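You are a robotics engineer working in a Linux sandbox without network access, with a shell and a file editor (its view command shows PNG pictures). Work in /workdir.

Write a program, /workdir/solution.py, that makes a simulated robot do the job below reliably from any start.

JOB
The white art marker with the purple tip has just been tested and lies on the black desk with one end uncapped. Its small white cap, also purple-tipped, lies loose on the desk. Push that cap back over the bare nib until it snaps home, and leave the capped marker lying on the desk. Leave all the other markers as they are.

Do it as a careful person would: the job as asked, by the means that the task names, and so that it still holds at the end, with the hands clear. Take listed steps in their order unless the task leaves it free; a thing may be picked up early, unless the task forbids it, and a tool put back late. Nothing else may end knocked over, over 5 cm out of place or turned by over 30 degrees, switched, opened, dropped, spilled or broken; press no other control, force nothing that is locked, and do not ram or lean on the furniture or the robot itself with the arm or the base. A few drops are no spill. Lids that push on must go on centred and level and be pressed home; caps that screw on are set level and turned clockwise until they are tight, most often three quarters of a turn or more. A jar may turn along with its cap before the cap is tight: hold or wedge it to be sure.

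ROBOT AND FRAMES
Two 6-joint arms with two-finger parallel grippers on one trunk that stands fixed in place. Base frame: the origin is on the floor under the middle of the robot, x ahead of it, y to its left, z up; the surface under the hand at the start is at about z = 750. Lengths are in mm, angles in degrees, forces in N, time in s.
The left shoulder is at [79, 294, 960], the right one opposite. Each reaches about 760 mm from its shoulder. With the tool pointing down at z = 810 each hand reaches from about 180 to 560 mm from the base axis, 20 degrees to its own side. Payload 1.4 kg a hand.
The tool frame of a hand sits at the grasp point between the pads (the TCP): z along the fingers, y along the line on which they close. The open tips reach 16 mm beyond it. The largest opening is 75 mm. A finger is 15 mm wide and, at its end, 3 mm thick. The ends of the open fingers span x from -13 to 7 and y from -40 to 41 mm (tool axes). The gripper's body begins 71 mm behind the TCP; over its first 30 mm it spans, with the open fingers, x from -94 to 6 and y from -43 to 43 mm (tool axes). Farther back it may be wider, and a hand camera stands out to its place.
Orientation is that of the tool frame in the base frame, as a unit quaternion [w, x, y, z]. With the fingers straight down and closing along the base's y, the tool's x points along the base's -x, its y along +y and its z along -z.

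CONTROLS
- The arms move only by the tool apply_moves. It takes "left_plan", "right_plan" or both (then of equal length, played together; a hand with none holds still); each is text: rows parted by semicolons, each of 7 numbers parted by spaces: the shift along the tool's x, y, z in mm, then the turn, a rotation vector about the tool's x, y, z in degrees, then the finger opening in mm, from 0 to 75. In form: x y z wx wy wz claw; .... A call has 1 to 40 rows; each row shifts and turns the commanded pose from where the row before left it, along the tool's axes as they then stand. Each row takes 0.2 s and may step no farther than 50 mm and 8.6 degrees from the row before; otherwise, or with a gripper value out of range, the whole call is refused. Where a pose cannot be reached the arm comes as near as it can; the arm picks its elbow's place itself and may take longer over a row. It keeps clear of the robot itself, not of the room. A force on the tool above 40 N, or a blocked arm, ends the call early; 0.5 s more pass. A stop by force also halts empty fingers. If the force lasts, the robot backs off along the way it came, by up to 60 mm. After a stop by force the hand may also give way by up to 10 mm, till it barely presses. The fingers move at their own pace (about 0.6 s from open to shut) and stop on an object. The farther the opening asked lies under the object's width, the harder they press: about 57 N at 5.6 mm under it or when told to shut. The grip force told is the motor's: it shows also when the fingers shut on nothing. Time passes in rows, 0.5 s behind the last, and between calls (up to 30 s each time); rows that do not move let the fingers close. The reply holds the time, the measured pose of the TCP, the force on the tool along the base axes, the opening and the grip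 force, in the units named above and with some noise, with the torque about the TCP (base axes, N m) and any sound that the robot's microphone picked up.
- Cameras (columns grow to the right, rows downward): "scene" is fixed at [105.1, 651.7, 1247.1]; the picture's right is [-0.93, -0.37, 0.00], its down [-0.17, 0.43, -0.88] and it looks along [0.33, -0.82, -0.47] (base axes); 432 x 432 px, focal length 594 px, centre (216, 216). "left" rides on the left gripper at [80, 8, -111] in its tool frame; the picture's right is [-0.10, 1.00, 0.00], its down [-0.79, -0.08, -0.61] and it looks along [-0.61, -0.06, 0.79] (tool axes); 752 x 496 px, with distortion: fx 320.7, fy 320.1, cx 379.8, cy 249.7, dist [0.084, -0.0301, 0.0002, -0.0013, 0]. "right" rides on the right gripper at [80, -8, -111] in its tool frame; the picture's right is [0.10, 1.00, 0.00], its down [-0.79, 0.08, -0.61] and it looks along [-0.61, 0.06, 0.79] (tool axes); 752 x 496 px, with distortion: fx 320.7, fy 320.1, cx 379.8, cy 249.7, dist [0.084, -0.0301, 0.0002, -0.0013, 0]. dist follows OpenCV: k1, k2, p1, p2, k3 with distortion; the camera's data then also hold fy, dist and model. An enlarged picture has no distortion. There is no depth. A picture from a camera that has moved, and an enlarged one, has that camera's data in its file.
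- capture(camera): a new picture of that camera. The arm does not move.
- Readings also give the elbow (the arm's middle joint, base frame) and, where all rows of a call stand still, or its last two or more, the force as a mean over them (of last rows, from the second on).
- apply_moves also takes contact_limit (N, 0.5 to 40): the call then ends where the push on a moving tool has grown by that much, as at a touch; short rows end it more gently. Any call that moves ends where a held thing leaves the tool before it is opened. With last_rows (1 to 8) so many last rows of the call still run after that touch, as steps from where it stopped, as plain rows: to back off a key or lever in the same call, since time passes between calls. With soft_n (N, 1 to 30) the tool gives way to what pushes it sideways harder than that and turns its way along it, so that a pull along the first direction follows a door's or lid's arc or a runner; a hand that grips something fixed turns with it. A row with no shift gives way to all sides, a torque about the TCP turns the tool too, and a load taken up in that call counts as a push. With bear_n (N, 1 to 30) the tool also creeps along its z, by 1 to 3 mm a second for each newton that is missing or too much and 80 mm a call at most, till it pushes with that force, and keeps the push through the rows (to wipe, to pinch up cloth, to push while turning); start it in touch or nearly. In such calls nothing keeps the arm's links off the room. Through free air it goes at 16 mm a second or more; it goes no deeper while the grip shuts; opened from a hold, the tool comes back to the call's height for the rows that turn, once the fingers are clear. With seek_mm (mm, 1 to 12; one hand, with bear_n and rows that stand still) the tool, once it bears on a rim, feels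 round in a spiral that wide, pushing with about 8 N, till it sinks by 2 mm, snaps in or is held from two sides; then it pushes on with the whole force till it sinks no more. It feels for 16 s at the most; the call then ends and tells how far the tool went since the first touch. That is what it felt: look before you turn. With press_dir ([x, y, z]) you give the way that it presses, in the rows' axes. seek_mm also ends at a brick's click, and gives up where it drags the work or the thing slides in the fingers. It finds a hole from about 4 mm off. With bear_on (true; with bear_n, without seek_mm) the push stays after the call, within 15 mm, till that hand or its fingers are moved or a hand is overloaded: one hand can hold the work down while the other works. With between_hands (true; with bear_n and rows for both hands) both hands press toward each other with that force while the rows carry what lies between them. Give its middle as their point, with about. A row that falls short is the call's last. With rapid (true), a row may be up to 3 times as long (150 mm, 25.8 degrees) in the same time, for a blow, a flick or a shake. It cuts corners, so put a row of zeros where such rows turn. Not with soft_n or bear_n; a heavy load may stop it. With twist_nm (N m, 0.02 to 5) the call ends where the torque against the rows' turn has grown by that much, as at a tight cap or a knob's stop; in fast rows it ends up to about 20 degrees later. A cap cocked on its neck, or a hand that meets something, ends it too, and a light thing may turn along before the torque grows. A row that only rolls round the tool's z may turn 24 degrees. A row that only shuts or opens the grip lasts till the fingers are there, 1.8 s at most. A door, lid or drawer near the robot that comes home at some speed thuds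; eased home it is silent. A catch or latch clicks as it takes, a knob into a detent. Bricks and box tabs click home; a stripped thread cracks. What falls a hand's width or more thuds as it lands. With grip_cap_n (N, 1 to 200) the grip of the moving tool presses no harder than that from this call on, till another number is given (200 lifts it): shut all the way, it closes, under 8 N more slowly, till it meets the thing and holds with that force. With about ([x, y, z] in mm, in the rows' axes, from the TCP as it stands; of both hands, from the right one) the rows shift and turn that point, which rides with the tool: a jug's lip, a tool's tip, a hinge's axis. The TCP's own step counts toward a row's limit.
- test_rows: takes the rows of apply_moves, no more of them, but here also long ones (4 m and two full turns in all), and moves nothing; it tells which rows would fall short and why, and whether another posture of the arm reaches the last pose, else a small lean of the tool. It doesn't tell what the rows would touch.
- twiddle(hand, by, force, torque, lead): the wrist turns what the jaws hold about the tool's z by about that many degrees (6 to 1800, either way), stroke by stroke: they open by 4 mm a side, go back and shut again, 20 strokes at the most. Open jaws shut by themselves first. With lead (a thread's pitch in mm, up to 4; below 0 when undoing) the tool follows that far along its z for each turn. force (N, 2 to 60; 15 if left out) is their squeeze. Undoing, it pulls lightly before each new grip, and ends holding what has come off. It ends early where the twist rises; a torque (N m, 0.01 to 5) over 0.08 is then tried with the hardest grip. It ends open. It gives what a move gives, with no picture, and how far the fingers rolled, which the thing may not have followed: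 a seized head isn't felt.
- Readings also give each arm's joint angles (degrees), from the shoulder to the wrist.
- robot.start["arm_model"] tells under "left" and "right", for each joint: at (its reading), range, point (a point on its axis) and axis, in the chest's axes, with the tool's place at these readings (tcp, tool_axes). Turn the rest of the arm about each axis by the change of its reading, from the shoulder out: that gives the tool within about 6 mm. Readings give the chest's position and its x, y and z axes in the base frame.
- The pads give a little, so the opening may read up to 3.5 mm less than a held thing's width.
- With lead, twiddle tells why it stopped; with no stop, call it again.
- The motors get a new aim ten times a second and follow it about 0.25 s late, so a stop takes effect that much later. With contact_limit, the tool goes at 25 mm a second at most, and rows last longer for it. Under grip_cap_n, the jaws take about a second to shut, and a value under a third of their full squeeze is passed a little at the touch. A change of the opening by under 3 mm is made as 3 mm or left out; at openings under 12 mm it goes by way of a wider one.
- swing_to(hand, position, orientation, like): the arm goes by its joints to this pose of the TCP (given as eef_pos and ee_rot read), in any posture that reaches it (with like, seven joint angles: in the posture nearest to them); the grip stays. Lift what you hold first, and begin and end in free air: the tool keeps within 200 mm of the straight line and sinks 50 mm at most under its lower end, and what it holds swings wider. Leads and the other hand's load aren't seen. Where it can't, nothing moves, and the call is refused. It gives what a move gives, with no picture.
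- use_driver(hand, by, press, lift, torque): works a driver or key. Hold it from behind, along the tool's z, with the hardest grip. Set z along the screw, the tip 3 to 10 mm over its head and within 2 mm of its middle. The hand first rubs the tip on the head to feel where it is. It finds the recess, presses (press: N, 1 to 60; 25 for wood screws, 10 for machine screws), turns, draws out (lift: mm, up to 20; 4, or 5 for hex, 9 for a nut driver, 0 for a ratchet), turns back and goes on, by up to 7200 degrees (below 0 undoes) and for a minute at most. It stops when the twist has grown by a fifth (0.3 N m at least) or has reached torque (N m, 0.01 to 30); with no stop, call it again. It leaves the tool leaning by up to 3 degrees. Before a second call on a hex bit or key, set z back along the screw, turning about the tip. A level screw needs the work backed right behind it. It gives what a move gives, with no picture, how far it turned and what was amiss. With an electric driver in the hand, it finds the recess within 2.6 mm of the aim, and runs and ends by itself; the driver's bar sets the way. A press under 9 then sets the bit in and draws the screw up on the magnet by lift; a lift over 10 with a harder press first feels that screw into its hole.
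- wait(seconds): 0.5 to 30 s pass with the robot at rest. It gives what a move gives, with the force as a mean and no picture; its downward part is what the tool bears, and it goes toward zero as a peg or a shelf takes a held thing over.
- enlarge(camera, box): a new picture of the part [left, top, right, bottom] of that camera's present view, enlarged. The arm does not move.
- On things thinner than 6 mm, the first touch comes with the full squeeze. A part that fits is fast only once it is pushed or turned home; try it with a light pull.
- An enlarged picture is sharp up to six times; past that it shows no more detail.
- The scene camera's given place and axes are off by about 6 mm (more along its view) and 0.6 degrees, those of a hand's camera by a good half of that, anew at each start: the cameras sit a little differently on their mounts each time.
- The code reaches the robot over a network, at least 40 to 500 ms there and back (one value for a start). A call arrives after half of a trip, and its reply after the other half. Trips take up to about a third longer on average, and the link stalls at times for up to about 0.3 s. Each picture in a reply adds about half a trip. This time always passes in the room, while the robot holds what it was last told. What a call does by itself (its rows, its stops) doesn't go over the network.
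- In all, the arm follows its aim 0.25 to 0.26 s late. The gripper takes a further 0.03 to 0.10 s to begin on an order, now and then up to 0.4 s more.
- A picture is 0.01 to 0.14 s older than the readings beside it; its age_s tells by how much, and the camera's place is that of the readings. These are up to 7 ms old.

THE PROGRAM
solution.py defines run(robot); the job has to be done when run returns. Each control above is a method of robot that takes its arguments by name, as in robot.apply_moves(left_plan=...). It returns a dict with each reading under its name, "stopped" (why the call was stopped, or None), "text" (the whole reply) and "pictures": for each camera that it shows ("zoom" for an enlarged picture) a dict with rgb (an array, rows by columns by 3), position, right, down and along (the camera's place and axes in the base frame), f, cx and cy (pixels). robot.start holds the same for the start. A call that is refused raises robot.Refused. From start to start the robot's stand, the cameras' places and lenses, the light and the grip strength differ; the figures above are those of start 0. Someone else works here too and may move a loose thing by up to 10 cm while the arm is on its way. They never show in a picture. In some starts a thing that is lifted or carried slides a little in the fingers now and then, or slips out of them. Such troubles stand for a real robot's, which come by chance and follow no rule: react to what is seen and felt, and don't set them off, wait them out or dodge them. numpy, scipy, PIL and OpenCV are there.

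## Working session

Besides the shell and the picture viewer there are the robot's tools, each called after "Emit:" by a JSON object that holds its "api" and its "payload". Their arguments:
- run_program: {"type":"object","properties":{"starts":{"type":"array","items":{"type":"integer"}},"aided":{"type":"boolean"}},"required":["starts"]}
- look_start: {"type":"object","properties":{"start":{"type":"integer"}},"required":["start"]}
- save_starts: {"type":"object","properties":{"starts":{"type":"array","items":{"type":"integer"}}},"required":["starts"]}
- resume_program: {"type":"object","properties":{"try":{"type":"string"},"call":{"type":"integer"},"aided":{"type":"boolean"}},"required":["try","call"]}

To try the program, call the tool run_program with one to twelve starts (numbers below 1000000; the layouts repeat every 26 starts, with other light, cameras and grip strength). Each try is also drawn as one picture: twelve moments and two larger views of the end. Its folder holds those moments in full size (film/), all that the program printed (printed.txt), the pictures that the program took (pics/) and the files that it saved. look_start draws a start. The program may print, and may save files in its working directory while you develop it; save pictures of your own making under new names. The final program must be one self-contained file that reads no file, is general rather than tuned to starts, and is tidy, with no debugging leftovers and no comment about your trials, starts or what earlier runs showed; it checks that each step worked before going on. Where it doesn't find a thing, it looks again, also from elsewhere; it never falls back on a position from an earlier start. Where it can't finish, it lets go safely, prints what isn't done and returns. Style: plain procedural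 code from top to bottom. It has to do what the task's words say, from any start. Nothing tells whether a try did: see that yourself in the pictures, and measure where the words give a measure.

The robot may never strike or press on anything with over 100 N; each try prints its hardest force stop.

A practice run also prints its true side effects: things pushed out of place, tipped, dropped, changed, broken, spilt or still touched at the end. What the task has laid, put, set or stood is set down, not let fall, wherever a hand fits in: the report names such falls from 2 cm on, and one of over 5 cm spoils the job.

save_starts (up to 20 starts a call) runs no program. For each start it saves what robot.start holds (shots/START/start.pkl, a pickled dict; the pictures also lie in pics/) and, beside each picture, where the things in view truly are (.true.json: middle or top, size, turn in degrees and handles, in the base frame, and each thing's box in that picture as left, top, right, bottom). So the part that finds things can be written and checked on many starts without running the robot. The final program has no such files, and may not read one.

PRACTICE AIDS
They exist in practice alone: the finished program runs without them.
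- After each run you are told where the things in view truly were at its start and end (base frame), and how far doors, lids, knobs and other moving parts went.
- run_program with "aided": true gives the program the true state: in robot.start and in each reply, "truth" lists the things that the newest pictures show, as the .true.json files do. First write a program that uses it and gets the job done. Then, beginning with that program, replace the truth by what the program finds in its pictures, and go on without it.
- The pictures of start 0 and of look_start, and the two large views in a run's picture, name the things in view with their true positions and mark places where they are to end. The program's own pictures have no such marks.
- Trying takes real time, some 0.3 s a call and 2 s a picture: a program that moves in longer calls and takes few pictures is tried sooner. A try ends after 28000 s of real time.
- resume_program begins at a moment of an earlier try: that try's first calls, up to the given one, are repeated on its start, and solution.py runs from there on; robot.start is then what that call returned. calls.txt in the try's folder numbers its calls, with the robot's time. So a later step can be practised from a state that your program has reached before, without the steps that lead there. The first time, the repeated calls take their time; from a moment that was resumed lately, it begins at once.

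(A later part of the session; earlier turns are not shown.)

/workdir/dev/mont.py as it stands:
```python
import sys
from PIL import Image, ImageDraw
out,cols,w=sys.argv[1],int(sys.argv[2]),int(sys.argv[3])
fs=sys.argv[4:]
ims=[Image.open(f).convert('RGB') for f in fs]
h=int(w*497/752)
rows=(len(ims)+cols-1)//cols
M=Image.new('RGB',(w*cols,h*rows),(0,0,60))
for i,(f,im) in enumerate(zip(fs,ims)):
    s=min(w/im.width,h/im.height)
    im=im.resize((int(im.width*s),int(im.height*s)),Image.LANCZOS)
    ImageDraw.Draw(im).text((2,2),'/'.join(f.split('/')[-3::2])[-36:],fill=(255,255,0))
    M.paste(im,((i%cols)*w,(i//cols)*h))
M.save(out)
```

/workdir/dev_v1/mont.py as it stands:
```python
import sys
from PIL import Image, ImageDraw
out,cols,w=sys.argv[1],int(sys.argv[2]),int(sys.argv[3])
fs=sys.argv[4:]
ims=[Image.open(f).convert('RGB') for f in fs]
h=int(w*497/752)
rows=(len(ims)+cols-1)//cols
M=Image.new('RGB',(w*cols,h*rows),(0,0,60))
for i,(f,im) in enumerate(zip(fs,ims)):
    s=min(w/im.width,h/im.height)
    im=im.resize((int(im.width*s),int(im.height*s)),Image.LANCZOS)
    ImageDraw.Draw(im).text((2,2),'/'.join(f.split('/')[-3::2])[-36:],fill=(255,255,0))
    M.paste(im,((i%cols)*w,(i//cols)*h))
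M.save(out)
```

```bash
cd /workdir/runs/008_start2; grep -v "^      J" log.txt | awk '/joint/{f=1} f' | cut -c1-200 | grep -v "^t=.*rows 1 " | head -120
```

```text
   pic 27 joint [('cap', '0.51/0.51', [361.3, 161.5, 849.7], [-0.5, 0.86, -0.1]), ('marker', '0.54/0.54', [356.4, 208.4, 832.3], [0.18, -0.96, 0.22])]
   held right [ 2.35  0.92 27.54] [0.37 0.04 0.93] lean 22.0 support 0.51
JOINT gap 49.66 lat [-4.04  0.72  6.45] tilt [18.48  5.71 -7.11] skew [-8.78  4.8  11.59]
t=130.6 right rows 7 at [359.4 165.4 844.6] cmd-off [-1.53  1.28  7.18] op 13.4/51 F [2.6, 1.8, -3.5]
   truth [('purple', [352.0, 269.0, 797.0], -172.0, 74), ('fine e', [370.0, 172.0, 822.0], -179.0, 71)]
   truth [('purple', [352.0, 269.0, 797.0], -172.0, 74), ('fine e', [368.0, 173.0, 822.0], -179.0, 71)]
   pic 28 joint [('cap', '0.54/0.54', [366.2, 197.4, 831.9], [0.0, 0.91, -0.42]), ('marker', '0.54/0.65', [357.8, 211.6, 834.3], [0.13, -0.97, 0.22])]
   held right [-3.18  1.8  35.15] [ 0.12 -0.06  0.99] lean 7.0 support 0.54
JOINT gap 14.26 lat [ 6.44 -0.37 -5.5 ] tilt [-7.87  3.3  11.28] skew [-7.61  7.5  13.93]
t=133.8 right rows 5 at [354.  165.8 844. ] cmd-off [ 0.94 -0.78 -3.47] op 13.4/51 F [-3.4, -1.7, 3.9]
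   truth [('purple', [352.0, 269.0, 797.0], -172.0, 74), ('fine e', [363.0, 180.0, 825.0], -165.0, 84)]
   truth [('purple', [352.0, 269.0, 797.0], -172.0, 74), ('fine e', [364.0, 179.0, 824.0], -166.0, 84)]
   pic 29 joint [('cap', '0.51/0.51', [359.4, 199.6, 836.9], [-0.1, 0.98, -0.16]), ('marker', '0.54/0.65', [359.5, 211.9, 830.9], [0.15, -0.96, 0.22])]
   held right [-3.58  1.73 35.41] [0.12 0.   0.99] lean 6.9 support 0.51
   pic 30 joint [('marker', '0.62/0.79', [364.9, 204.2, 820.4], [0.2, -0.93, 0.3]), ('cap', '0.46/0.64', [361.7, 191.9, 828.4], [-0.35, 0.91, -0.23])]
   held left [42.61  0.36  7.22] [ 1.    0.01 -0.04] lean 92.2 support 0.62
JOINT gap 14.63 lat [-5.5   0.13  4.22] tilt [ 7.63  0.14 -6.66] skew [-2.51  9.96  8.17]
t=137.4 right rows 4 at [353.5 177.5 840.5] cmd-off [-1.05  0.9   6.39] op 13.4/51 F [-0.1, 0.3, -0.8]
   truth [('purple', [352.0, 269.0, 797.0], -172.0, 74), ('fine e', [365.0, 186.0, 818.0], -176.0, 77)]
   truth [('purple', [352.0, 269.0, 797.0], -172.0, 74), ('fine e', [366.0, 186.0, 817.0], -177.0, 76)]
   truth [('purple', [352.0, 269.0, 797.0], -172.0, 74), ('fine e', [364.0, 188.0, 818.0], -176.0, 77)]
   pic 31 joint [('cap', '0.63/0.63', [361.1, 211.5, 829.3], [0.01, 0.94, -0.34]), ('marker', '0.32/0.47', [360.9, 220.0, 830.2], [0.0, -0.96, 0.28])]
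   held right [-4.3   1.81 35.95] [ 0.1  -0.07  0.99] lean 5.8 support 0.63
   pic 32 joint [('marker', '0.55/0.78', [364.9, 204.3, 821.0], [0.2, -0.93, 0.32]), ('cap', '0.41/0.41', [362.9, 201.2, 820.2], [-0.12, 0.94, -0.33])]
   held left [42.68  0.45  6.69] [ 1.    0.01 -0.06] lean 93.3 support 0.55
JOINT gap 4.84 lat [-2.21 -0.67 -2.28] tilt [-3.88  1.43  4.34] skew [-2.42 13.39  8.54]
t=141.5 right rows 2 at [350.5 178.7 834.2] cmd-off [ 3.73 -1.59  1.68] op 13.4/51 F [-3.6, -2.7, 2.5]
   truth [('purple', [352.0, 269.0, 797.0], -172.0, 74), ('fine e', [359.0, 191.0, 814.0], -170.0, 81)]
t=142.7 right rows 2 at [351.8 177.4 836.4] cmd-off [ 9.52  0.97 16.16] op 13.4/51 F [-2.5, -1.7, -2.6]
   truth [('purple', [352.0, 268.0, 797.0], -172.0, 74), ('fine e', [360.0, 190.0, 815.0], -169.0, 81)]
   truth [('purple', [353.0, 268.0, 797.0], -171.0, 74), ('fine e', [362.0, 191.0, 819.0], -169.0, 82)]
   pic 33 joint [('cap', '0.59/0.59', [360.3, 213.3, 832.8], [-0.07, 0.96, -0.25]), ('marker', '0.44/0.56', [360.8, 207.5, 833.3], [0.06, -0.97, 0.24])]
   held right [-3.97  1.72 36.53] [ 0.1  -0.07  0.99] lean 6.0 support 0.59
   pic 34 joint [('marker', '0.57/0.81', [367.1, 204.1, 820.3], [0.21, -0.92, 0.33]), ('cap', '0.41/0.41', [360.3, 204.0, 822.8], [-0.22, 0.92, -0.32])]
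   held left [42.11  0.37  7.13] [ 1.    0.01 -0.07] lean 93.9 support 0.57
JOINT gap 0.57 lat [-6.47  0.26  2.71] tilt [0.71 0.15 0.4 ] skew [1.41 9.28 8.43]
t=145.7 right rows 2 at [368.4 179.1 846.3] cmd-off [ 2.26 -1.74 -4.49] op 13.4/51 F [-3.3, -0.9, 2.4]
   truth [('purple', [353.0, 268.0, 797.0], -171.0, 74), ('fine e', [378.0, 192.0, 827.0], -170.0, 83)]
t=147.1 right rows 3 at [356.9 177.2 835. ] cmd-off [-3.94 -1.01 -6.92] op 13.4/51 F [1.3, 2.2, 0.4]
   truth [('purple', [353.0, 268.0, 797.0], -171.0, 74), ('fine e', [369.0, 188.0, 815.0], -170.0, 82)]
   truth [('purple', [353.0, 268.0, 797.0], -171.0, 74), ('fine e', [373.0, 190.0, 819.0], -170.0, 82)]
   pic 35 joint [('cap', '0.53/0.53', [381.5, 223.9, 826.4], [0.19, 0.95, -0.27]), ('marker', '0.35/0.51', [360.4, 209.9, 832.2], [0.07, -0.96, 0.26])]
   held right [-13.02   3.55  50.37] [-0.12  0.01  0.99] lean -6.7 support 0.53
   pic 36 joint [('marker', '0.57/0.81', [367.1, 204.2, 821.1], [0.22, -0.91, 0.35]), ('cap', '0.34/0.34', [383.4, 222.1, 796.2], [-0.1, 0.92, -0.39])]
   held left [42.38  0.42  6.63] [ 1.    0.01 -0.09] lean 94.9 support 0.57
JOINT gap -13.25 lat [21.81  1.04 -2.35] tilt [-6.76  0.4  -1.15] skew [-5.34  6.5  10.49]
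t=150.6 right rows 4 at [350.  175.2 842.7] cmd-off [2.53 0.24 9.78] op 13.4/51 F [1.9, 3.2, -5.3]
   truth [('purple', [353.0, 268.0, 797.0], -171.0, 74), ('fine e', [358.0, 188.0, 822.0], -164.0, 82)]
   truth [('purple', [353.0, 268.0, 797.0], -171.0, 74), ('fine e', [359.0, 188.0, 823.0], -164.0, 82)]
   truth [('purple', [353.0, 268.0, 797.0], -171.0, 74), ('fine e', [357.0, 186.0, 821.0], -164.0, 82)]
   pic 37 joint [('cap', '0.46/0.46', [361.3, 235.1, 822.9], [0.15, 0.94, -0.29]), ('marker', '0.32/0.54', [351.9, 200.9, 835.6], [-0.03, -0.96, 0.27])]
   held right [-15.72   4.07  63.95] [-0.19  0.04  0.98] lean -11.0 support 0.46
   pic 38 joint [('marker', '0.49/0.77', [367.3, 204.3, 821.0], [0.22, -0.91, 0.35]), ('cap', '0.36/0.36', [361.2, 232.7, 815.4], [-0.4, 0.87, -0.29])]
   held left [42.29  0.22  6.7 ] [ 1.    0.01 -0.08] lean 94.8 support 0.49
JOINT gap -29.55 lat [-0.22  0.   -0.03] tilt [10.63 -0.72 -4.22] skew [-5.38  2.83  9.55]
t=155.2 left rows 5 at [362.7 235.6 822.6] cmd-off [ 1.31 -2.48  2.97] op 13.4/51 F [-0.1, 1.2, -2.1]
t=155.2 right rows 5 at [344.2 175.  838. ] cmd-off [-1.41  1.21 -4.27] op 13.4/51 F [-1.7, -3.1, 2.7]
   truth [('purple', [354.0, 257.0, 803.0], -171.0, 70), ('fine e', [355.0, 186.0, 818.0], -164.0, 82)]
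t=156.9 left rows 5 at [366.6 222.4 832.2] cmd-off [ 1.41 -2.6   2.63] op 13.4/51 F [0.6, 0.0, -1.9]
t=156.9 right rows 5 at [340.4 180.5 835.2] cmd-off [-0.78  0.67 -2.96] op 13.4/51 F [-0.4, -0.4, 0.9]
   truth [('purple', [357.0, 243.0, 811.0], -171.0, 66), ('fine e', [351.0, 191.0, 815.0], -165.0, 81)]
t=158.8 left rows 5 at [370.2 208.7 841.9] cmd-off [ 1.63 -1.76  2.86] op 13.4/51 F [0.9, 1.2, -2.4]
t=158.8 right rows 5 at [336.2 185.1 834.5] cmd-off [ 0.18  0.99 -3.73] op 13.4/51 F [-1.6, -3.8, 3.7]
   truth [('purple', [360.0, 228.0, 820.0], -171.0, 63), ('fine e', [347.0, 196.0, 814.0], -165.0, 81)]
t=160.5 left rows 5 at [375.7 196.8 855.2] cmd-off [-0.25 -2.21  0.14] op 13.4/51 F [-3.0, -0.1, -1.0]
t=160.5 right rows 5 at [333.  189.1 831.7] cmd-off [ 0.07  1.85 -2.4 ] op 13.4/51 F [-1.4, -2.4, 1.7]
   truth [('purple', [365.0, 214.0, 832.0], -171.0, 58), ('fine e', [344.0, 199.0, 811.0], -166.0, 80)]
t=162.3 left rows 5 at [377.6 184.4 864.3] cmd-off [ 1.27 -1.6   2.21] op 13.4/51 F [-0.9, 0.3, -1.3]
t=162.3 right rows 5 at [330.9 194.6 832. ] cmd-off [-1.21  1.16 -4.16] op 13.4/51 F [-1.4, -2.2, 2.5]
   truth [('purple', [366.0, 200.0, 840.0], -171.0, 55), ('fine e', [342.0, 205.0, 811.0], -165.0, 80)]
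t=164.1 left rows 5 at [380.5 172.4 875.6] cmd-off [ 1.59 -0.8   2.65] op 13.4/51 F [-0.9, 0.0, -1.9]
t=164.1 right rows 5 at [328.2 199.5 830.2] cmd-off [-1.96  1.02 -3.82] op 13.4/51 F [-1.3, -3.5, 2.8]
   truth [('purple', [369.0, 187.0, 851.0], -171.0, 51), ('fine e', [339.0, 210.0, 809.0], -166.0, 80)]
t=165.8 left rows 5 at [384.5 162.5 887.7] cmd-off [ 0.6  -1.47  2.79] op 13.4/51 F [0.3, 0.1, -1.7]
t=165.8 right rows 5 at [323.8 204.4 829.1] cmd-off [-1.08  0.82 -4.17] op 13.4/51 F [-1.1, -0.7, 1.5]
   truth [('purple', [372.0, 175.0, 862.0], -172.0, 47), ('fine e', [335.0, 214.0, 808.0], -166.0, 79)]
t=167.6 left rows 5 at [387.5 152.2 900.1] cmd-off [ 0.41 -1.06  3.1 ] op 13.4/51 F [2.8, 1.1, -1.9]
t=167.6 right rows 5 at [319.4 208.2 827.2] cmd-off [-0.26  1.66 -3.71] op 13.4/51 F [-1.3, -4.3, 3.0]
   truth [('purple', [374.0, 163.0, 874.0], -172.0, 43), ('fine e', [331.0, 218.0, 806.0], -167.0, 79)]
PRESS 32.0 False
t=170.6 left rows 11 at [362.4 244.5 823.9] cmd-off [-2.57  2.35 -6.88] op 13.4/51 F [-1.8, -1.0, 1.6]
t=170.6 right rows 11 at [344.5 172.1 829.2] cmd-off [ 1.38 -0.91  6.01] op 13.4/52 F [0.6, 1.2, -1.5]
   truth [('purple', [354.0, 266.0, 806.0], -171.0, 73), ('fine e', [352.0, 185.0, 809.0], -164.0, 81)]
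   pic 39 joint [('cap', '0.59/0.59', [367.2, 242.1, 803.8], [0.41, 0.83, -0.38]), ('marker', '0.40/0.58', [359.2, 208.6, 840.3], [-0.13, -0.95, 0.27])]
   held right [-26.01   5.17  73.91] [-0.47  0.07  0.88] lean -28.2 support 0.59
   pic 40 joint [('marker', '0.47/0.74', [368.8, 202.6, 830.1], [0.22, -0.91, 0.36]), ('cap', '0.46/0.46', [382.2, 221.3, 784.9], [-0.12, 0.91, -0.39])]
   held left [42.37  0.24  6.47] [ 1.    0.01 -0.09] lean 95.0 support 0.47
JOINT gap -37.38 lat [ 17.77 -11.32 -31.28] tilt [-5.55  2.98  1.59] skew [-24.66  15.72  14.14]
t=173.2 right rows 3 at [343.7 171.1 828. ] cmd-off [2.18 0.09 7.21] op 38.4/0 F [0.9, 2.3, -3.0]
   truth [('purple', [354.0, 266.0, 806.0], -171.0, 73), ('fine e', [435.0, 127.0, 758.0], 48.0, 90)]
t=176.0 right rows 10 at [357.8 106.2 859.1] cmd-off [-0.31 -2.09  5.31] op 38.4/0 F [2.6, 2.7, -2.8]
   truth [('purple', [354.0, 266.0, 805.0], -171.0, 73), ('fine e', [435.0, 127.0, 758.0], 48.0, 90)]
t=184.8 right rows 40 at [ 349.1 -302.3  904.4] cmd-off [-0.24 -3.61  0.09] op 38.4/0 F [-4.6, 1.2, -0.7]
   truth [('purple', [354.0, 266.0, 805.0], -171.0, 73), ('fine e', [435.0, 127.0, 758.0], 48.0, 90)]
t=186.1 right rows 3 at [ 349.3 -309.4  903.8] cmd-off [-0.58 -2.3   0.72] op 38.4/0 F [-7.4, 0.9, -1.0]
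   truth [('purple', [354.0, 266.0, 805.0], -171.0, 73), ('fine e', [435.0, 127.0, 758.0], 48.0, 90)]
t=189.3 left rows 11 at [350.7 174.4 790.2] cmd-off [-1.09  1.34 -7.47] op 13.4/51 F [-2.7, 3.0, 3.1]
   truth [('purple', [359.0, 195.0, 787.0], 162.0, 95), ('fine e', [435.0, 127.0, 758.0], 48.0, 90)]
   pic 41 inhand [('capped marker', '0.59/0.59', [334.6, 127.5, 775.4], [-0.31, -0.95, -0.06])]
   held left [50.44 -0.03  8.76] [ 1.    0.   -0.03] lean 91.6 support 0.59
t=191.4 left rows 4 at [352.  176.1 772.4] cmd-off [-2.24  0.35 -6.75] op 13.4/51 F [-0.1, -1.1, 0.5]
   truth [('purple', [360.0, 196.0, 768.0], 161.0, 92), ('fine e', [435.0, 127.0, 758.0], 48.0, 90)]
   down -12 lag -0.2 step 17.8
   truth [('purple', [361.0, 196.0, 763.0], 162.0, 92), ('fine e', [435.0, 127.0, 758.0], 48.0, 90)]
   down -8 lag -1.3 step 5.1
   truth [('purple', [361.0, 195.0, 760.0], 162.0, 92), ('fine e', [435.0, 127.0, 758.0], 48.0, 90)]
   down -4 lag -0.5 step 3.2
   truth [('purple', [361.0, 195.0, 760.0], 162.0, 92), ('fine e', [435.0, 127.0, 758.0], 48.0, 90)]
   down 0 lag 3.6 step -0.1
t=195.4 left rows 2 at [352.4 175.  764.1] cmd-off [ -2.45   1.52 -14.4 ] op 13.4/51 F [-2.1, 2.2, 11.4]
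   truth [('purple', [361.0, 196.0, 759.0], 162.0, 91), ('fine e', [435.0, 127.0, 758.0], 48.0, 90)]
   down 4 lag 7.5 step 0.1
   truth [('purple', [361.0, 196.0, 759.0], 162.0, 91), ('fine e', [435.0, 127.0, 758.0], 48.0, 90)]
t=198.2 left rows 3 at [360.2 173.  765.1] cmd-off [-9.31  3.26 -8.27] op 38.4/0 F [-1.3, 0.2, 2.9]
   truth [('purple', [362.0, 195.0, 757.0], 163.0, 90), ('fine e', [435.0, 127.0, 758.0], 48.0, 90)]
t=200.2 left rows 6 at [361.2 171.2 818.1] cmd-off [ 2.23 -0.32  1.06] op 38.4/0 F [0.0, 0.8, -2.6]
   truth [('purple', [362.0, 195.0, 757.0], 163.0, 90), ('fine e', [435.0, 127.0, 758.0], 48.0, 90)]
   grip left capped marker (-1, 90.0, 71.5, None)
t=208.9 left rows 40 at [363.6 191.7 849. ] cmd-off [-1.42 -1.96  0.06] op 38.4/0 F [3.7, -1.8, 0.0]
   truth [('purple', [362.0, 195.0, 757.0], 163.0, 90), ('fine e', [435.0, 127.0, 758.0], 48.0, 90)]
```

```bash
cd /workdir/runs/008_start2; ls ov_* | tr '\n' ' '; grep -E "held right|pic (1[0-9]|2[0-7])|grasp miss" log.txt | sed -n '1,40p' | cut -c1-170; python3 ../../dev/mont.py /tmp/m.png 3 600 ov_02[3-9]*.jpg ov_031*.jpg ov_035*.jpg
```

```text
ov_001_survey.jpg ov_002_close.jpg ov_003_close.jpg ov_004_close.jpg ov_005_close.jpg ov_006_close.jpg ov_007_close.jpg ov_008_inhand.jpg ov_009_inhand.jpg ov_010_close.jpg ov_011_close.jpg ov_012_close.jpg ov_013_close.jpg ov_014_close.jpg ov_015_inhand.jpg ov_016_survey.jpg ov_017_close.jpg ov_018_close.jpg ov_019_close.jpg ov_020_close.jpg ov_021_close.jpg ov_022_close.jpg ov_023_close.jpg ov_024_inhand.jpg ov_025_inhand.jpg ov_026_inhand.jpg ov_027_joint.jpg ov_028_joint.jpg ov_029_joint.jpg ov_030_joint.jpg ov_031_joint.jpg ov_032_joint.jpg ov_033_joint.jpg ov_034_joint.jpg ov_035_joint.jpg ov_036_joint.jpg ov_037_joint.jpg ov_038_joint.jpg ov_039_joint.jpg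 ov_040_joint.jpg ov_041_inhand.jpg ov_042_close.jpg ov_043_close.jpg ov_044_close.jpg ov_045_close.jpg ov_046_inhand.jpg ov_047_inhand.jpg ov_048_close.jpg    grasp miss 27 [-4.73  0.24 52.77 -0.11  0.46 -0.12  0.  ]
   grasp miss 0 [ 0.48  1.73 29.04 -0.46  0.46  0.06  0.  ]
   grasp miss 0 [-5.6  -1.99  0.8   0.34 -0.57 -0.29  0.  ]
   grasp miss 0 [-5.05 -2.44  0.35  0.57 -0.92 -0.15  0.  ]
   pic 10 close [('marker', '0.92/0.92', [333.9, 128.9, 759.1], [-0.31, -0.95, 0.05])]
   grasp miss 27 [ 3.89  4.02 53.12 -0.11  0.35 -0.4   0.  ]
   pic 11 close [('marker', '0.94/0.94', [335.3, 128.5, 757.5], [-0.31, -0.95, 0.05])]
   grasp miss 0 [-2.27 -2.78 29.42 -0.19 -0.13 -0.03  0.  ]
   pic 12 close [('marker', '0.91/0.91', [338.0, 129.9, 756.4], [-0.31, -0.95, 0.04])]
   grasp miss 0 [-2.9  -7.41  1.12  0.48 -0.08 -0.12  0.  ]
   pic 13 close [('marker', '0.91/0.91', [338.8, 130.4, 756.0], [-0.31, -0.95, 0.04])]
   grasp miss 0 [-3.24 -6.82  1.11  1.09 -0.34 -0.5   0.  ]
   pic 14 close [('marker', '0.94/0.94', [339.0, 130.5, 756.2], [-0.31, -0.95, 0.04])]
   pic 15 inhand [('marker', '0.74/0.74', [324.4, 135.7, 786.8], [-0.31, -0.95, 0.04])]
   pic 16 survey [('cap', '0.71/0.71', [326.1, -21.4, 762.1], [-0.03, 0.04, -1.0])]
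   pic 17 close [('cap', '0.93/0.93', [327.4, -21.0, 755.0], [-0.0, 0.06, -1.0])]
   pic 18 close [('cap', '0.92/0.92', [322.6, -29.6, 756.9], [-0.02, 0.07, -1.0])]
   grasp miss 27 [30.03  3.58 43.44  0.11 -0.01 -0.27  0.  ]
   pic 19 close [('cap', '0.88/0.88', [324.0, -32.3, 756.2], [-0.02, 0.09, -1.0])]
   grasp miss 8 [15.68 -1.15 24.52  0.14  0.15 -0.11  0.  ]
   pic 20 close [('cap', '0.85/0.85', [324.6, -33.5, 755.7], [-0.02, 0.09, -1.0])]
   grasp miss 0 [ 1.95  0.11  5.82 -0.24 -0.27  0.05  0.  ]
   pic 21 close [('cap', '0.81/0.81', [324.6, -31.7, 754.3], [-0.02, 0.08, -1.0])]
   grasp miss 0 [-1.1   1.24  2.19 -0.19  0.16 -0.12  0.  ]
   pic 22 close [('cap', '0.69/0.69', [323.2, -29.3, 753.8], [-0.02, 0.07, -1.0])]
   grasp miss 0 [ 0.29  3.8   2.47 -0.24  0.24  0.05  0.  ]
   pic 23 close [('cap', '0.80/0.80', [323.1, -32.1, 755.1], [-0.02, 0.08, -1.0])]
   pic 24 inhand [('cap', '0.56/0.56', [321.8, -33.5, 786.1], [-0.0, 0.09, -1.0])]
   held right [ 4.98  0.14 22.35] [ 0.34 -0.    0.94] lean 19.6 support 0.56
   pic 25 inhand [('marker', '0.76/0.76', [370.2, 204.8, 817.7], [0.18, -0.94, 0.29])]
   pic 26 inhand [('cap', '0.54/0.54', [377.2, 125.5, 850.5], [0.12, 0.91, -0.4])]
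   held right [-0.57  1.14 28.89] [0.   0.03 1.  ] lean 0.1 support 0.54
   pic 27 joint [('cap', '0.51/0.51', [361.3, 161.5, 849.7], [-0.5, 0.86, -0.1]), ('marker', '0.54/0.54', [356.4, 208.4, 832.3], [0.18, -0.96, 0.22])]
   held right [ 2.35  0.92 27.54] [0.37 0.04 0.93] lean 22.0 support 0.51
   held right [-3.18  1.8  35.15] [ 0.12 -0.06  0.99] lean 7.0 support 0.54
   held right [-3.58  1.73 35.41] [0.12 0.   0.99] lean 6.9 support 0.51
   held right [-4.3   1.81 35.95] [ 0.1  -0.07  0.99] lean 5.8 support 0.63
   held right [-3.97  1.72 36.53] [ 0.1  -0.07  0.99] lean 6.0 support 0.59
   held right [-13.02   3.55  50.37] [-0.12  0.01  0.99] lean -6.7 support 0.53
   held right [-15.72   4.07  63.95] [-0.19  0.04  0.98] lean -11.0 support 0.46
```

View /tmp/m.png

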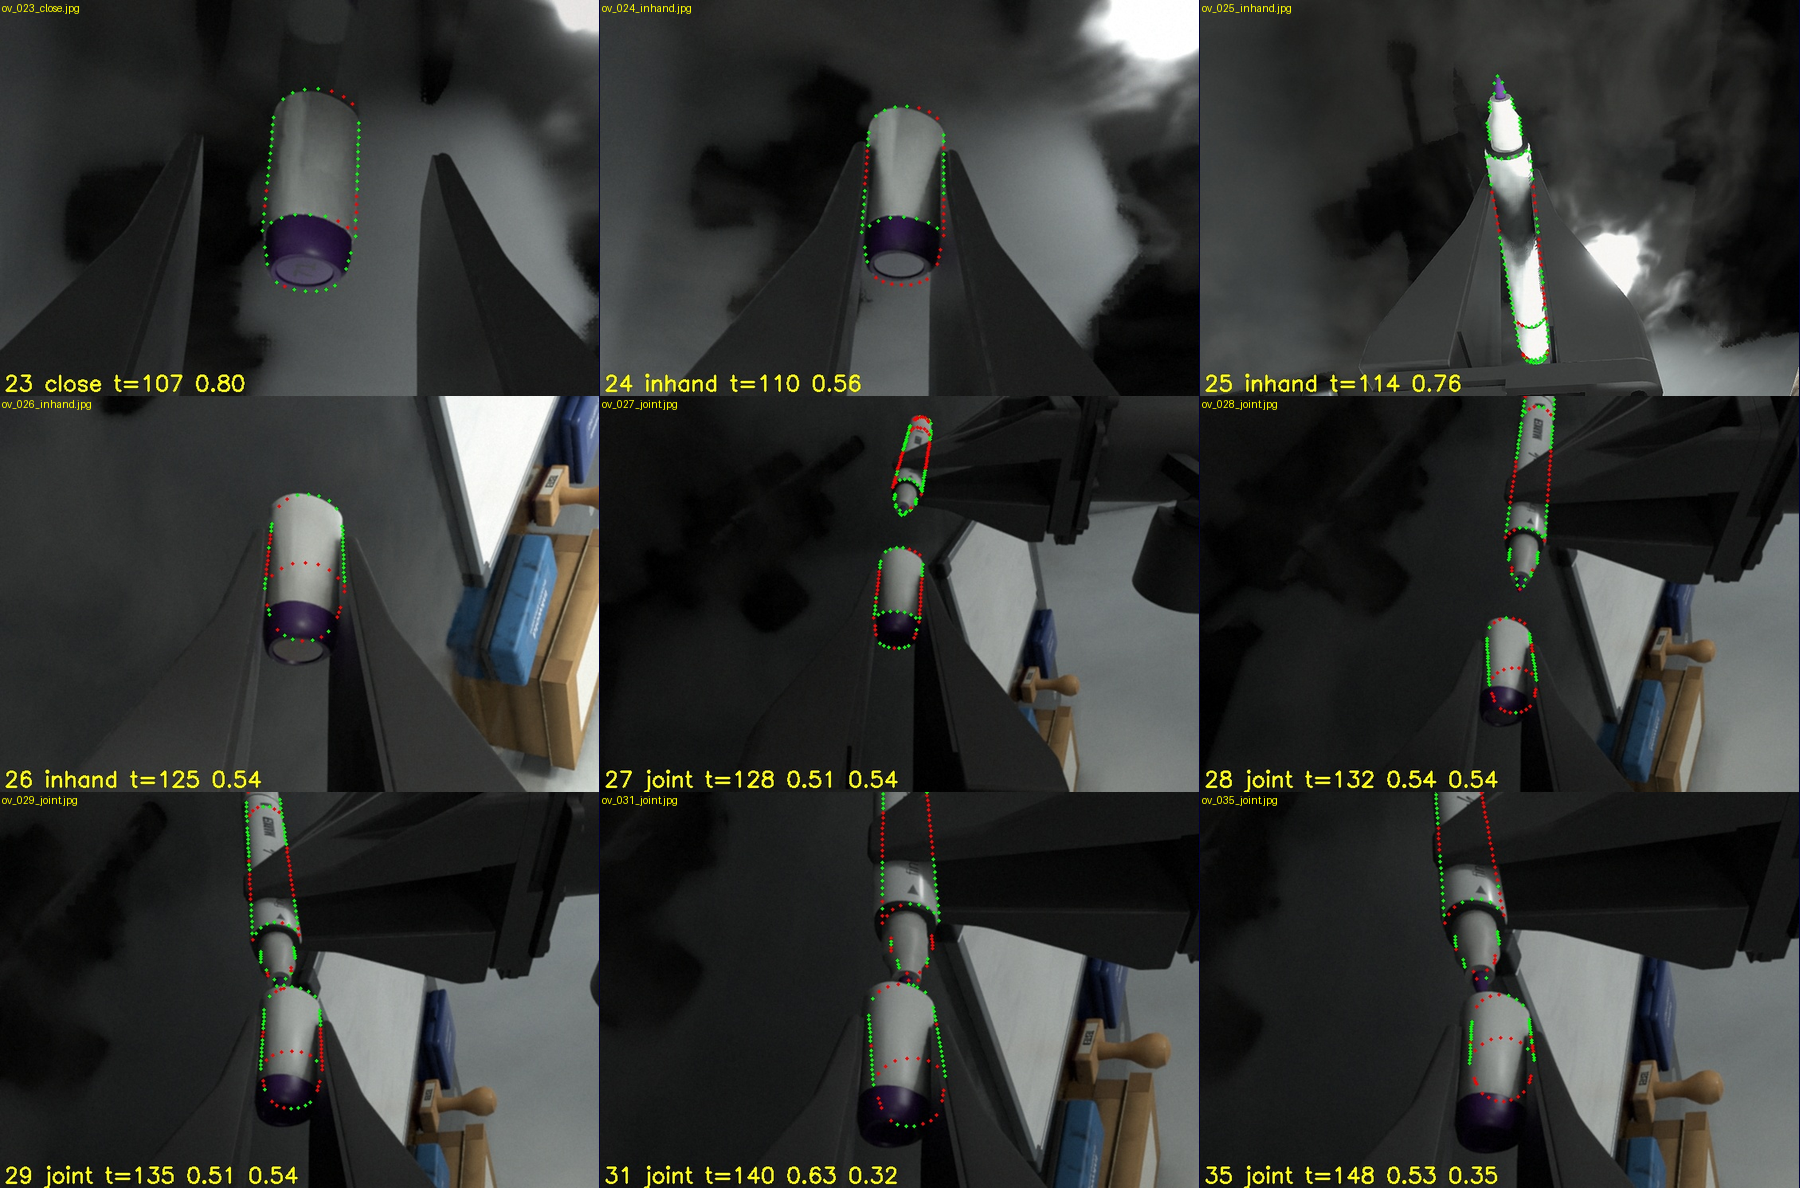

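```bash
cd /workdir/runs/008_start8; grep -E "held right|pic |JOINT|SETBACK|PRESS|!!" log.txt | awk '/joint/{f=1} f' | cut -c1-190 | head -50; grep -n "SETBACK" log.txt | head -3; cd ../008_start6;  grep -E "JOINT|SETBACK|PRESS|!!" log.txt | cut -c1-150
```

```text
   pic 21 joint [('cap', '0.59/0.59', [360.4, 162.5, 844.7], [-0.21, 0.93, -0.31]), ('marker', '0.60/0.73', [361.5, 213.8, 839.4], [0.24, -0.95, 0.21])]
   held right [ 5.97  0.17 24.65] [0.33 0.01 0.94] lean 19.3 support 0.59
JOINT gap 49.56 lat [-12.74  -4.29  -5.11] tilt [-1.2   1.24  5.54] skew [-7.47  7.2  18.  ]
   pic 22 joint [('cap', '0.51/0.51', [370.5, 202.7, 838.9], [0.01, 0.93, -0.37]), ('marker', '0.69/0.82', [362.8, 209.3, 838.3], [0.23, -0.95, 0.21])]
   held right [ 0.77  1.37 32.54] [ 0.04 -0.02  1.  ] lean 2.5 support 0.51
JOINT gap 8.11 lat [ 5.8   1.17 -1.11] tilt [-13.71   1.12   8.92] skew [-6.32  2.53 16.96]
   pic 23 joint [('cap', '0.64/0.64', [366.4, 198.7, 839.6], [-0.23, 0.95, -0.22]), ('marker', '0.64/0.71', [358.9, 203.3, 836.4], [0.21, -0.95, 0.22])]
   held right [ 0.82  1.07 31.71] [ 0.05 -0.03  1.  ] lean 2.6 support 0.64
   pic 24 joint [('marker', '0.66/0.83', [369.5, 205.9, 822.1], [0.2, -0.93, 0.3]), ('cap', '0.42/0.76', [371.5, 191.1, 829.4], [-0.46, 0.87, -0.19])]
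JOINT gap 17.01 lat [-0.51  0.81  3.92] tilt [15.12  3.41 -4.87] skew [-5.4   7.08 11.21]
   pic 25 joint [('cap', '0.56/0.56', [366.6, 212.4, 837.9], [0.06, 0.96, -0.27]), ('marker', '0.43/0.70', [354.8, 207.8, 838.8], [0.01, -0.97, 0.26])]
   held right [ 0.31  1.51 32.56] [ 0.03 -0.    1.  ] lean 1.7 support 0.56
   pic 26 joint [('marker', '0.55/0.81', [369.2, 205.9, 821.3], [0.19, -0.94, 0.28]), ('cap', '0.47/0.54', [370.0, 202.3, 825.2], [-0.2, 0.93, -0.29])]
JOINT gap 6.71 lat [0.57 0.89 3.27] tilt [ 0.28 -0.08 -0.66] skew [-2.19  9.99 11.58]
   pic 27 joint [('cap', '0.58/0.58', [366.8, 210.2, 832.7], [0.05, 0.96, -0.29]), ('marker', '0.37/0.45', [365.6, 219.6, 833.3], [-0.08, -0.96, 0.26])]
   held right [ 0.58  1.29 31.76] [ 0.05 -0.01  1.  ] lean 2.8 support 0.58
   pic 28 joint [('marker', '0.56/0.82', [369.1, 205.8, 821.0], [0.19, -0.94, 0.27]), ('cap', '0.49/0.56', [370.1, 200.5, 819.7], [-0.19, 0.94, -0.29])]
JOINT gap 6.28 lat [ 0.52 -0.71 -2.42] tilt [0.26 0.52 1.88] skew [-1.64  9.95 13.29]
   pic 29 joint [('cap', '0.49/0.49', [367.6, 212.3, 832.1], [0.07, 0.97, -0.24]), ('marker', '0.25/0.29', [374.4, 214.9, 838.6], [-0.01, -0.96, 0.29])]
   held right [ 0.    1.57 33.05] [0.04 0.01 1.  ] lean 2.4 support 0.49
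   pic 30 joint [('marker', '0.56/0.82', [369.0, 205.9, 820.6], [0.19, -0.95, 0.26]), ('cap', '0.53/0.56', [370.8, 201.4, 818.1], [-0.19, 0.94, -0.27])]
JOINT gap 0.01 lat [-0.79 -2.37 -7.86] tilt [-1.18 -0.86 -3.2 ] skew [ 0.26  7.59 19.98]
   pic 31 joint [('cap', '0.58/0.58', [369.8, 216.4, 840.8], [0.06, 0.94, -0.32]), ('marker', '0.34/0.36', [374.1, 213.1, 835.5], [-0.05, -0.95, 0.32])]
   held right [-0.38  1.59 33.91] [ 0.03 -0.02  1.  ] lean 1.5 support 0.58
   pic 32 joint [('marker', '0.54/0.79', [368.7, 205.9, 820.1], [0.19, -0.95, 0.26]), ('cap', '0.49/0.52', [371.9, 204.3, 826.8], [-0.18, 0.95, -0.27])]
JOINT gap 0.36 lat [1.25 1.36 4.28] tilt [-0.3   0.14  0.35] skew [ 0.46  8.28 17.31]
   pic 33 joint [('cap', '0.59/0.59', [369.4, 216.0, 836.6], [0.03, 0.95, -0.31]), ('marker', '0.34/0.37', [376.7, 210.4, 833.4], [-0.02, -0.95, 0.31])]
   held right [-0.39  1.71 33.36] [ 0.05 -0.02  1.  ] lean 2.8 support 0.59
   pic 34 joint [('marker', '0.55/0.81', [368.5, 205.7, 819.8], [0.19, -0.95, 0.25]), ('cap', '0.49/0.49', [370.7, 204.6, 822.4], [-0.19, 0.95, -0.26])]
JOINT gap -2.28 lat [0.79 0.8  2.48] tilt [ 0.14 -0.19 -0.58] skew [ 0.24  6.03 16.06]
   pic 35 joint [('cap', '0.53/0.53', [368.4, 215.9, 835.3], [0.02, 0.95, -0.32]), ('marker', '0.33/0.38', [370.6, 205.2, 836.7], [-0.05, -0.96, 0.27])]
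   held right [-0.54  1.66 34.11] [ 0.05 -0.03  1.  ] lean 3.1 support 0.53
   pic 36 joint [('marker', '0.55/0.82', [368.3, 205.9, 819.3], [0.18, -0.95, 0.25]), ('cap', '0.47/0.47', [369.9, 204.1, 822.2], [-0.19, 0.95, -0.26])]
JOINT gap -1.51 lat [-0.26  0.22  0.71] tilt [0.83 0.81 2.85] skew [ 0.24  7.56 16.56]
   pic 37 joint [('cap', '0.59/0.59', [385.7, 218.4, 833.3], [0.52, 0.81, -0.27]), ('marker', '0.27/0.37', [368.8, 216.1, 836.3], [0.0, -0.95, 0.32])]
   held right [-17.63   2.58  35.33] [-0.42  0.11  0.9 ] lean -25.1 support 0.59
   pic 38 joint [('marker', '0.55/0.82', [367.8, 206.4, 818.6], [0.18, -0.95, 0.24]), ('cap', '0.24/0.24', [380.9, 209.4, 819.1], [0.04, 0.95, -0.31])]
SETBACK the left camera does not show the cap and the nib clearly
   pic 39 inhand [('marker', '0.70/0.70', [346.2, 229.9, 854.5], [0.21, -0.92, 0.34])]
   pic 40 inhand [('cap', '0.58/0.58', [358.6, 150.6, 847.8], [-0.21, 0.95, -0.24])]
   held right [-19.04   2.98  32.79] [-0.38  0.09  0.92] lean -22.5 support 0.58
SETBACK a move was refused: row 1 steps farther than a row can; nothing moved
   !! stopped in row 2 (right hand): the force on the tool passed its limit at 40 N (the readings are from after the stop); the commanded pose is now the measured one ['stops so far: 1, the 
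SETBACK a move was stopped: stopped in row 2 (right hand): the force on the tool passed its limit at 40 N (the readings are from after the stop); the commanded pose is now the measured one
   !! stopped in row 4 (right hand): the force on the tool passed its limit at 40 N (the readings are from after the stop); the commanded pose is now the measured one ['stops so far: 2, the 
SETBACK a move was stopped: stopped in row 4 (right hand): the force on the tool passed its limit at 40 N (the readings are from after the stop); the commanded pose is now the measured one
   !! stopped in row 4 (right hand): the force on the tool passed its limit at 40 N (the readings are from after the stop); the commanded pose is now the measured one ['stops so far: 3, the 
SETBACK a move was stopped: stopped in row 4 (right hand): the force on the tool passed its limit at 40 N (the readings are from after the stop); the commanded pose is now the measured one
   !! stopped in row 3 (right hand): the force on the tool passed its limit at 40 N (the readings are from after the stop); the commanded pose is now the measured one ['stops so far: 4, the 
SETBACK a move was stopped: stopped in row 3 (right hand): the force on the tool passed its limit at 40 N (the readings are from after the stop); the commanded pose is now the measured one
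281:SETBACK the left camera does not show the cap and the nib clearly
300:SETBACK a move was refused: row 1 steps farther than a row can; nothing moved
304:SETBACK a move was stopped: stopped in row 2 (right hand): the force on the tool passed its limit at 40 N (the readings are from after the stop); the commanded pose is now the measured one
JOINT gap 51.78 lat [-15.33  -4.55  -6.  ] tilt [1.78 1.26 2.92] skew [-2.63  9.76 13.36]
JOINT gap 12.06 lat [ 3.73 -0.11 -2.28] tilt [ 3.45  0.53 -0.25] skew [-4.86  3.65 17.06]
JOINT gap 18.30 lat [-5.61 -0.6   0.94] tilt [15.    2.21 -4.7 ] skew [ 0.61  8.95 15.01]
JOINT gap 5.45 lat [-0.85  0.16  0.3 ] tilt [0.41 0.31 0.7 ] skew [ 1.33 11.08 16.69]
JOINT gap -3.82 lat [ 2.11 -1.87 -3.02] tilt [-0.82 -0.78 -2.76] skew [-0.09 13.73 20.7 ]
JOINT gap -4.84 lat [0.43 0.73 2.01] tilt [0.17 0.05 0.19] skew [-0.37 11.73 19.27]
JOINT gap -4.84 lat [0.04 0.61 1.63] tilt [-1.56 -1.45 -5.  ] skew [ 0.1  11.33 18.27]
JOINT gap -3.99 lat [-0.75 -0.21 -0.87] tilt [2.03 1.84 5.19] skew [ 0.56 11.74 18.41]
JOINT gap -3.95 lat [-0.13 -0.79 -2.07] tilt [-0.29  0.36  0.76] skew [ 0.35 11.13 19.13]
JOINT gap -6.22 lat [-1.25 -0.22 -1.14] tilt [0.51 0.16 0.59] skew [ 0.78  9.32 20.66]
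JOINT gap -12.01 lat [-1.59  0.56  0.53] tilt [0.61 0.41 1.49] skew [-1.23  4.57 22.21]
JOINT gap -6.19 lat [0.78 0.07 0.78] tilt [0.37 0.28 1.05] skew [-1.17  9.68 19.22]
JOINT gap -11.23 lat [ 0.88 -0.16  0.13] tilt [ 0.3 -0.   0.2] skew [-3.44 10.33 20.14]
JOINT gap -19.10 lat [0.22 0.01 0.16] tilt [-0.65 -0.71 -2.42] skew [-2.83  8.32 21.21]
PRESS 32.0 False
JOINT gap -19.73 lat [0.35 0.01 0.3 ] tilt [ 0.06 -0.3  -0.9 ] skew [-8.74  7.08 19.29]
SETBACK the cap did not snap home
JOINT gap 50.62 lat [-11.05  -3.81  -5.77] tilt [0.58 1.19 3.45] skew [-2.63  9.17 14.83]
JOINT gap 12.18 lat [ 4.27  0.65 -0.21] tilt [ 3.53  0.38 -1.19] skew [-4.91  3.78 19.29]
JOINT gap 16.26 lat [-1.39  0.55  2.76] tilt [15.32  2.   -5.61] skew [-1.67  8.4  14.66]
JOINT gap 5.86 lat [-0.62 -1.56 -4.38] tilt [0.31 0.1  0.18] skew [ 2.01 11.38 18.16]
JOINT gap 0.35 lat [0.37 0.71 2.1 ] tilt [-0.31 -0.   -0.19] skew [ 1.92  5.26 17.32]
JOINT gap -0.91 lat [-1.1   0.12 -0.25] tilt [ 0.11 -0.07 -0.14] skew [ 2.44  4.69 19.68]
JOINT gap -2.82 lat [1.64 0.24 1.43] tilt [-0.03 -0.13 -0.35] skew [ 1.19  5.56 18.73]
JOINT gap -3.51 lat [-0.67 -0.83 -2.5 ] tilt [0.04 0.05 0.09] skew [ 3.    4.86 21.87]
JOINT gap -3.89 lat [-0.32  0.08  0.07] tilt [0.64 0.39 1.41] skew [ 2.15  5.78 22.73]
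JOINT gap -10.01 lat [ 2.43 -0.62 -0.47] tilt [-0.36 -0.22 -0.79] skew [-0.9   6.08 21.23]
JOINT gap -9.38 lat [-0.8   0.63  1.13] tilt [-1.28 -1.92 -6.16] skew [-0.03  6.85 19.89]
JOINT gap -4.60 lat [0.33 0.49 1.42] tilt [2.47 1.72 5.28] skew [-0.48 11.53 18.26]
JOINT gap -6.11 lat [-0.06  0.32  0.9 ] tilt [0.21 0.91 2.71] skew [-0.66  9.76 17.57]
JOINT gap -12.53 lat [ 0.76 -0.06  0.29] tilt [-0.34 -0.58 -1.89] skew [-3.09  9.25 18.17]
JOINT gap -19.33 lat [1.03 0.04 0.86] tilt [-0.3  -0.16 -0.85] skew [-5.6   8.51 17.89]
PRESS 32.0 False
JOINT gap -19.47 lat [0.93 0.02 0.72] tilt [-0.7  -0.05 -0.77] skew [-9.18  7.62 20.03]
SETBACK the cap did not snap home
JOINT gap 51.61 lat [-13.72  -4.5   -6.06] tilt [1.04 0.56 1.15] skew [-3.04 11.38 13.69]
JOINT gap 16.89 lat [-0.71  0.39  1.94] tilt [-0.18 -0.12 -0.3 ] skew [-3.58 10.55 14.17]
JOINT gap 10.17 lat [-1.29 -0.77 -1.89] tilt [19.74  4.07 -7.42] skew [-1.78  9.52 15.34]
JOINT gap 4.12 lat [-1.01 -0.16 -0.78] tilt [1.28 0.21 0.74] skew [ 1.   10.73 17.07]
JOINT gap -3.80 lat [ 1.54 -2.07 -3.08] tilt [ 0.09  0.15 -0.89] skew [-1.22 12.22 19.74]
JOINT gap -3.58 lat [1.79 0.03 1.6 ] tilt [-0.51 -0.48 -2.79] skew [-2.49 13.   19.35]
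JOINT gap -3.37 lat [-1.29  0.45  0.52] tilt [0.34 0.67 1.71] skew [-1.1  12.3  18.94]
JOINT gap -3.90 lat [ 2.86 -0.14  1.72] tilt [ 0.1  -0.1  -0.71] skew [-2.02 19.07 15.85]
JOINT gap -0.12 lat [ 2.18 -0.3   1.27] tilt [ 1.68 -0.48 -0.9 ] skew [-2.23 22.72 13.31]
JOINT gap -10.39 lat [ 9.42 -3.38 -2.67] tilt [-21.66  10.8    5.87] skew [-13.59  17.13  21.06]
JOINT gap -10.29 lat [1.32 0.29 0.43] tilt [14.41  1.82 -4.21] skew [-11.19  15.44  17.6 ]
JOINT gap -15.99 lat [-0.28 -0.   -0.04] tilt [ 5.73 -0.71 -2.01] skew [-11.83  10.77  20.88]
JOINT gap -15.33 lat [11.53 -3.73 -1.66] tilt [-19.92   8.74   2.08] skew [-26.56  16.74  23.03]
SETBACK the left camera does not show the cap and the nib clearly
JOINT gap 50.90 lat [-37.93 -11.19   1.94] tilt [ 7.11  1.51 -5.5 ] skew [-0.04 18.96  9.7 ]
JOINT gap 6.55 lat [ 9.87  1.86 -0.78] tilt [ 9.63  1.8  -4.88] skew [ 3.8   7.31 15.95]
JOINT gap 11.54 lat [0.97 0.65 1.89] tilt [ 3.38  0.22 -1.26] skew [ 6.28  7.99 15.88]
JOINT gap 3.38 lat [4.68 1.13 1.7 ] tilt [-0.18  0.11  0.45] skew [ 2.4   8.31 17.95]
JOINT gap 4.17 lat [-6.41  0.06  3.39] tilt [ 2.21  0.14 -0.97] skew [ 1.86  9.2  16.44]
JOINT gap 4.76 lat [-0.39 -0.52 -1.78] tilt [0.14 0.34 1.12] skew [ 4.89  9.46 17.92]
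JOINT gap 4.49 lat [ 1.43  0.07 -0.42] tilt [-0.32 -0.06 -0.17] skew [ 5.03  9.41 17.87]
JOINT gap -5.69 lat [-3.23  0.2   2.85] tilt [1.6  0.39 0.44] skew [-0.28 13.91 16.62]
JOINT gap -5.52 lat [-3.02  0.11  2.03] tilt [0.72 0.17 0.12] skew [-1.41 15.56 14.49]
JOINT gap -8.53 lat [-1.32 -0.07  0.51] tilt [-0.17 -0.19 -0.8 ] skew [-3.19 14.12 17.64]
JOINT gap -12.22 lat [-0.54  0.24  0.92] tilt [ 0.39  0.21 -0.59] skew [-4.75 13.05 17.69]
JOINT gap -18.71 lat [-0.09  0.14  0.61] tilt [-0.08  0.1   0.2 ] skew [-2.32 12.72 16.19]
   !! None ['heard: snap']
PRESS 12.0 True
```

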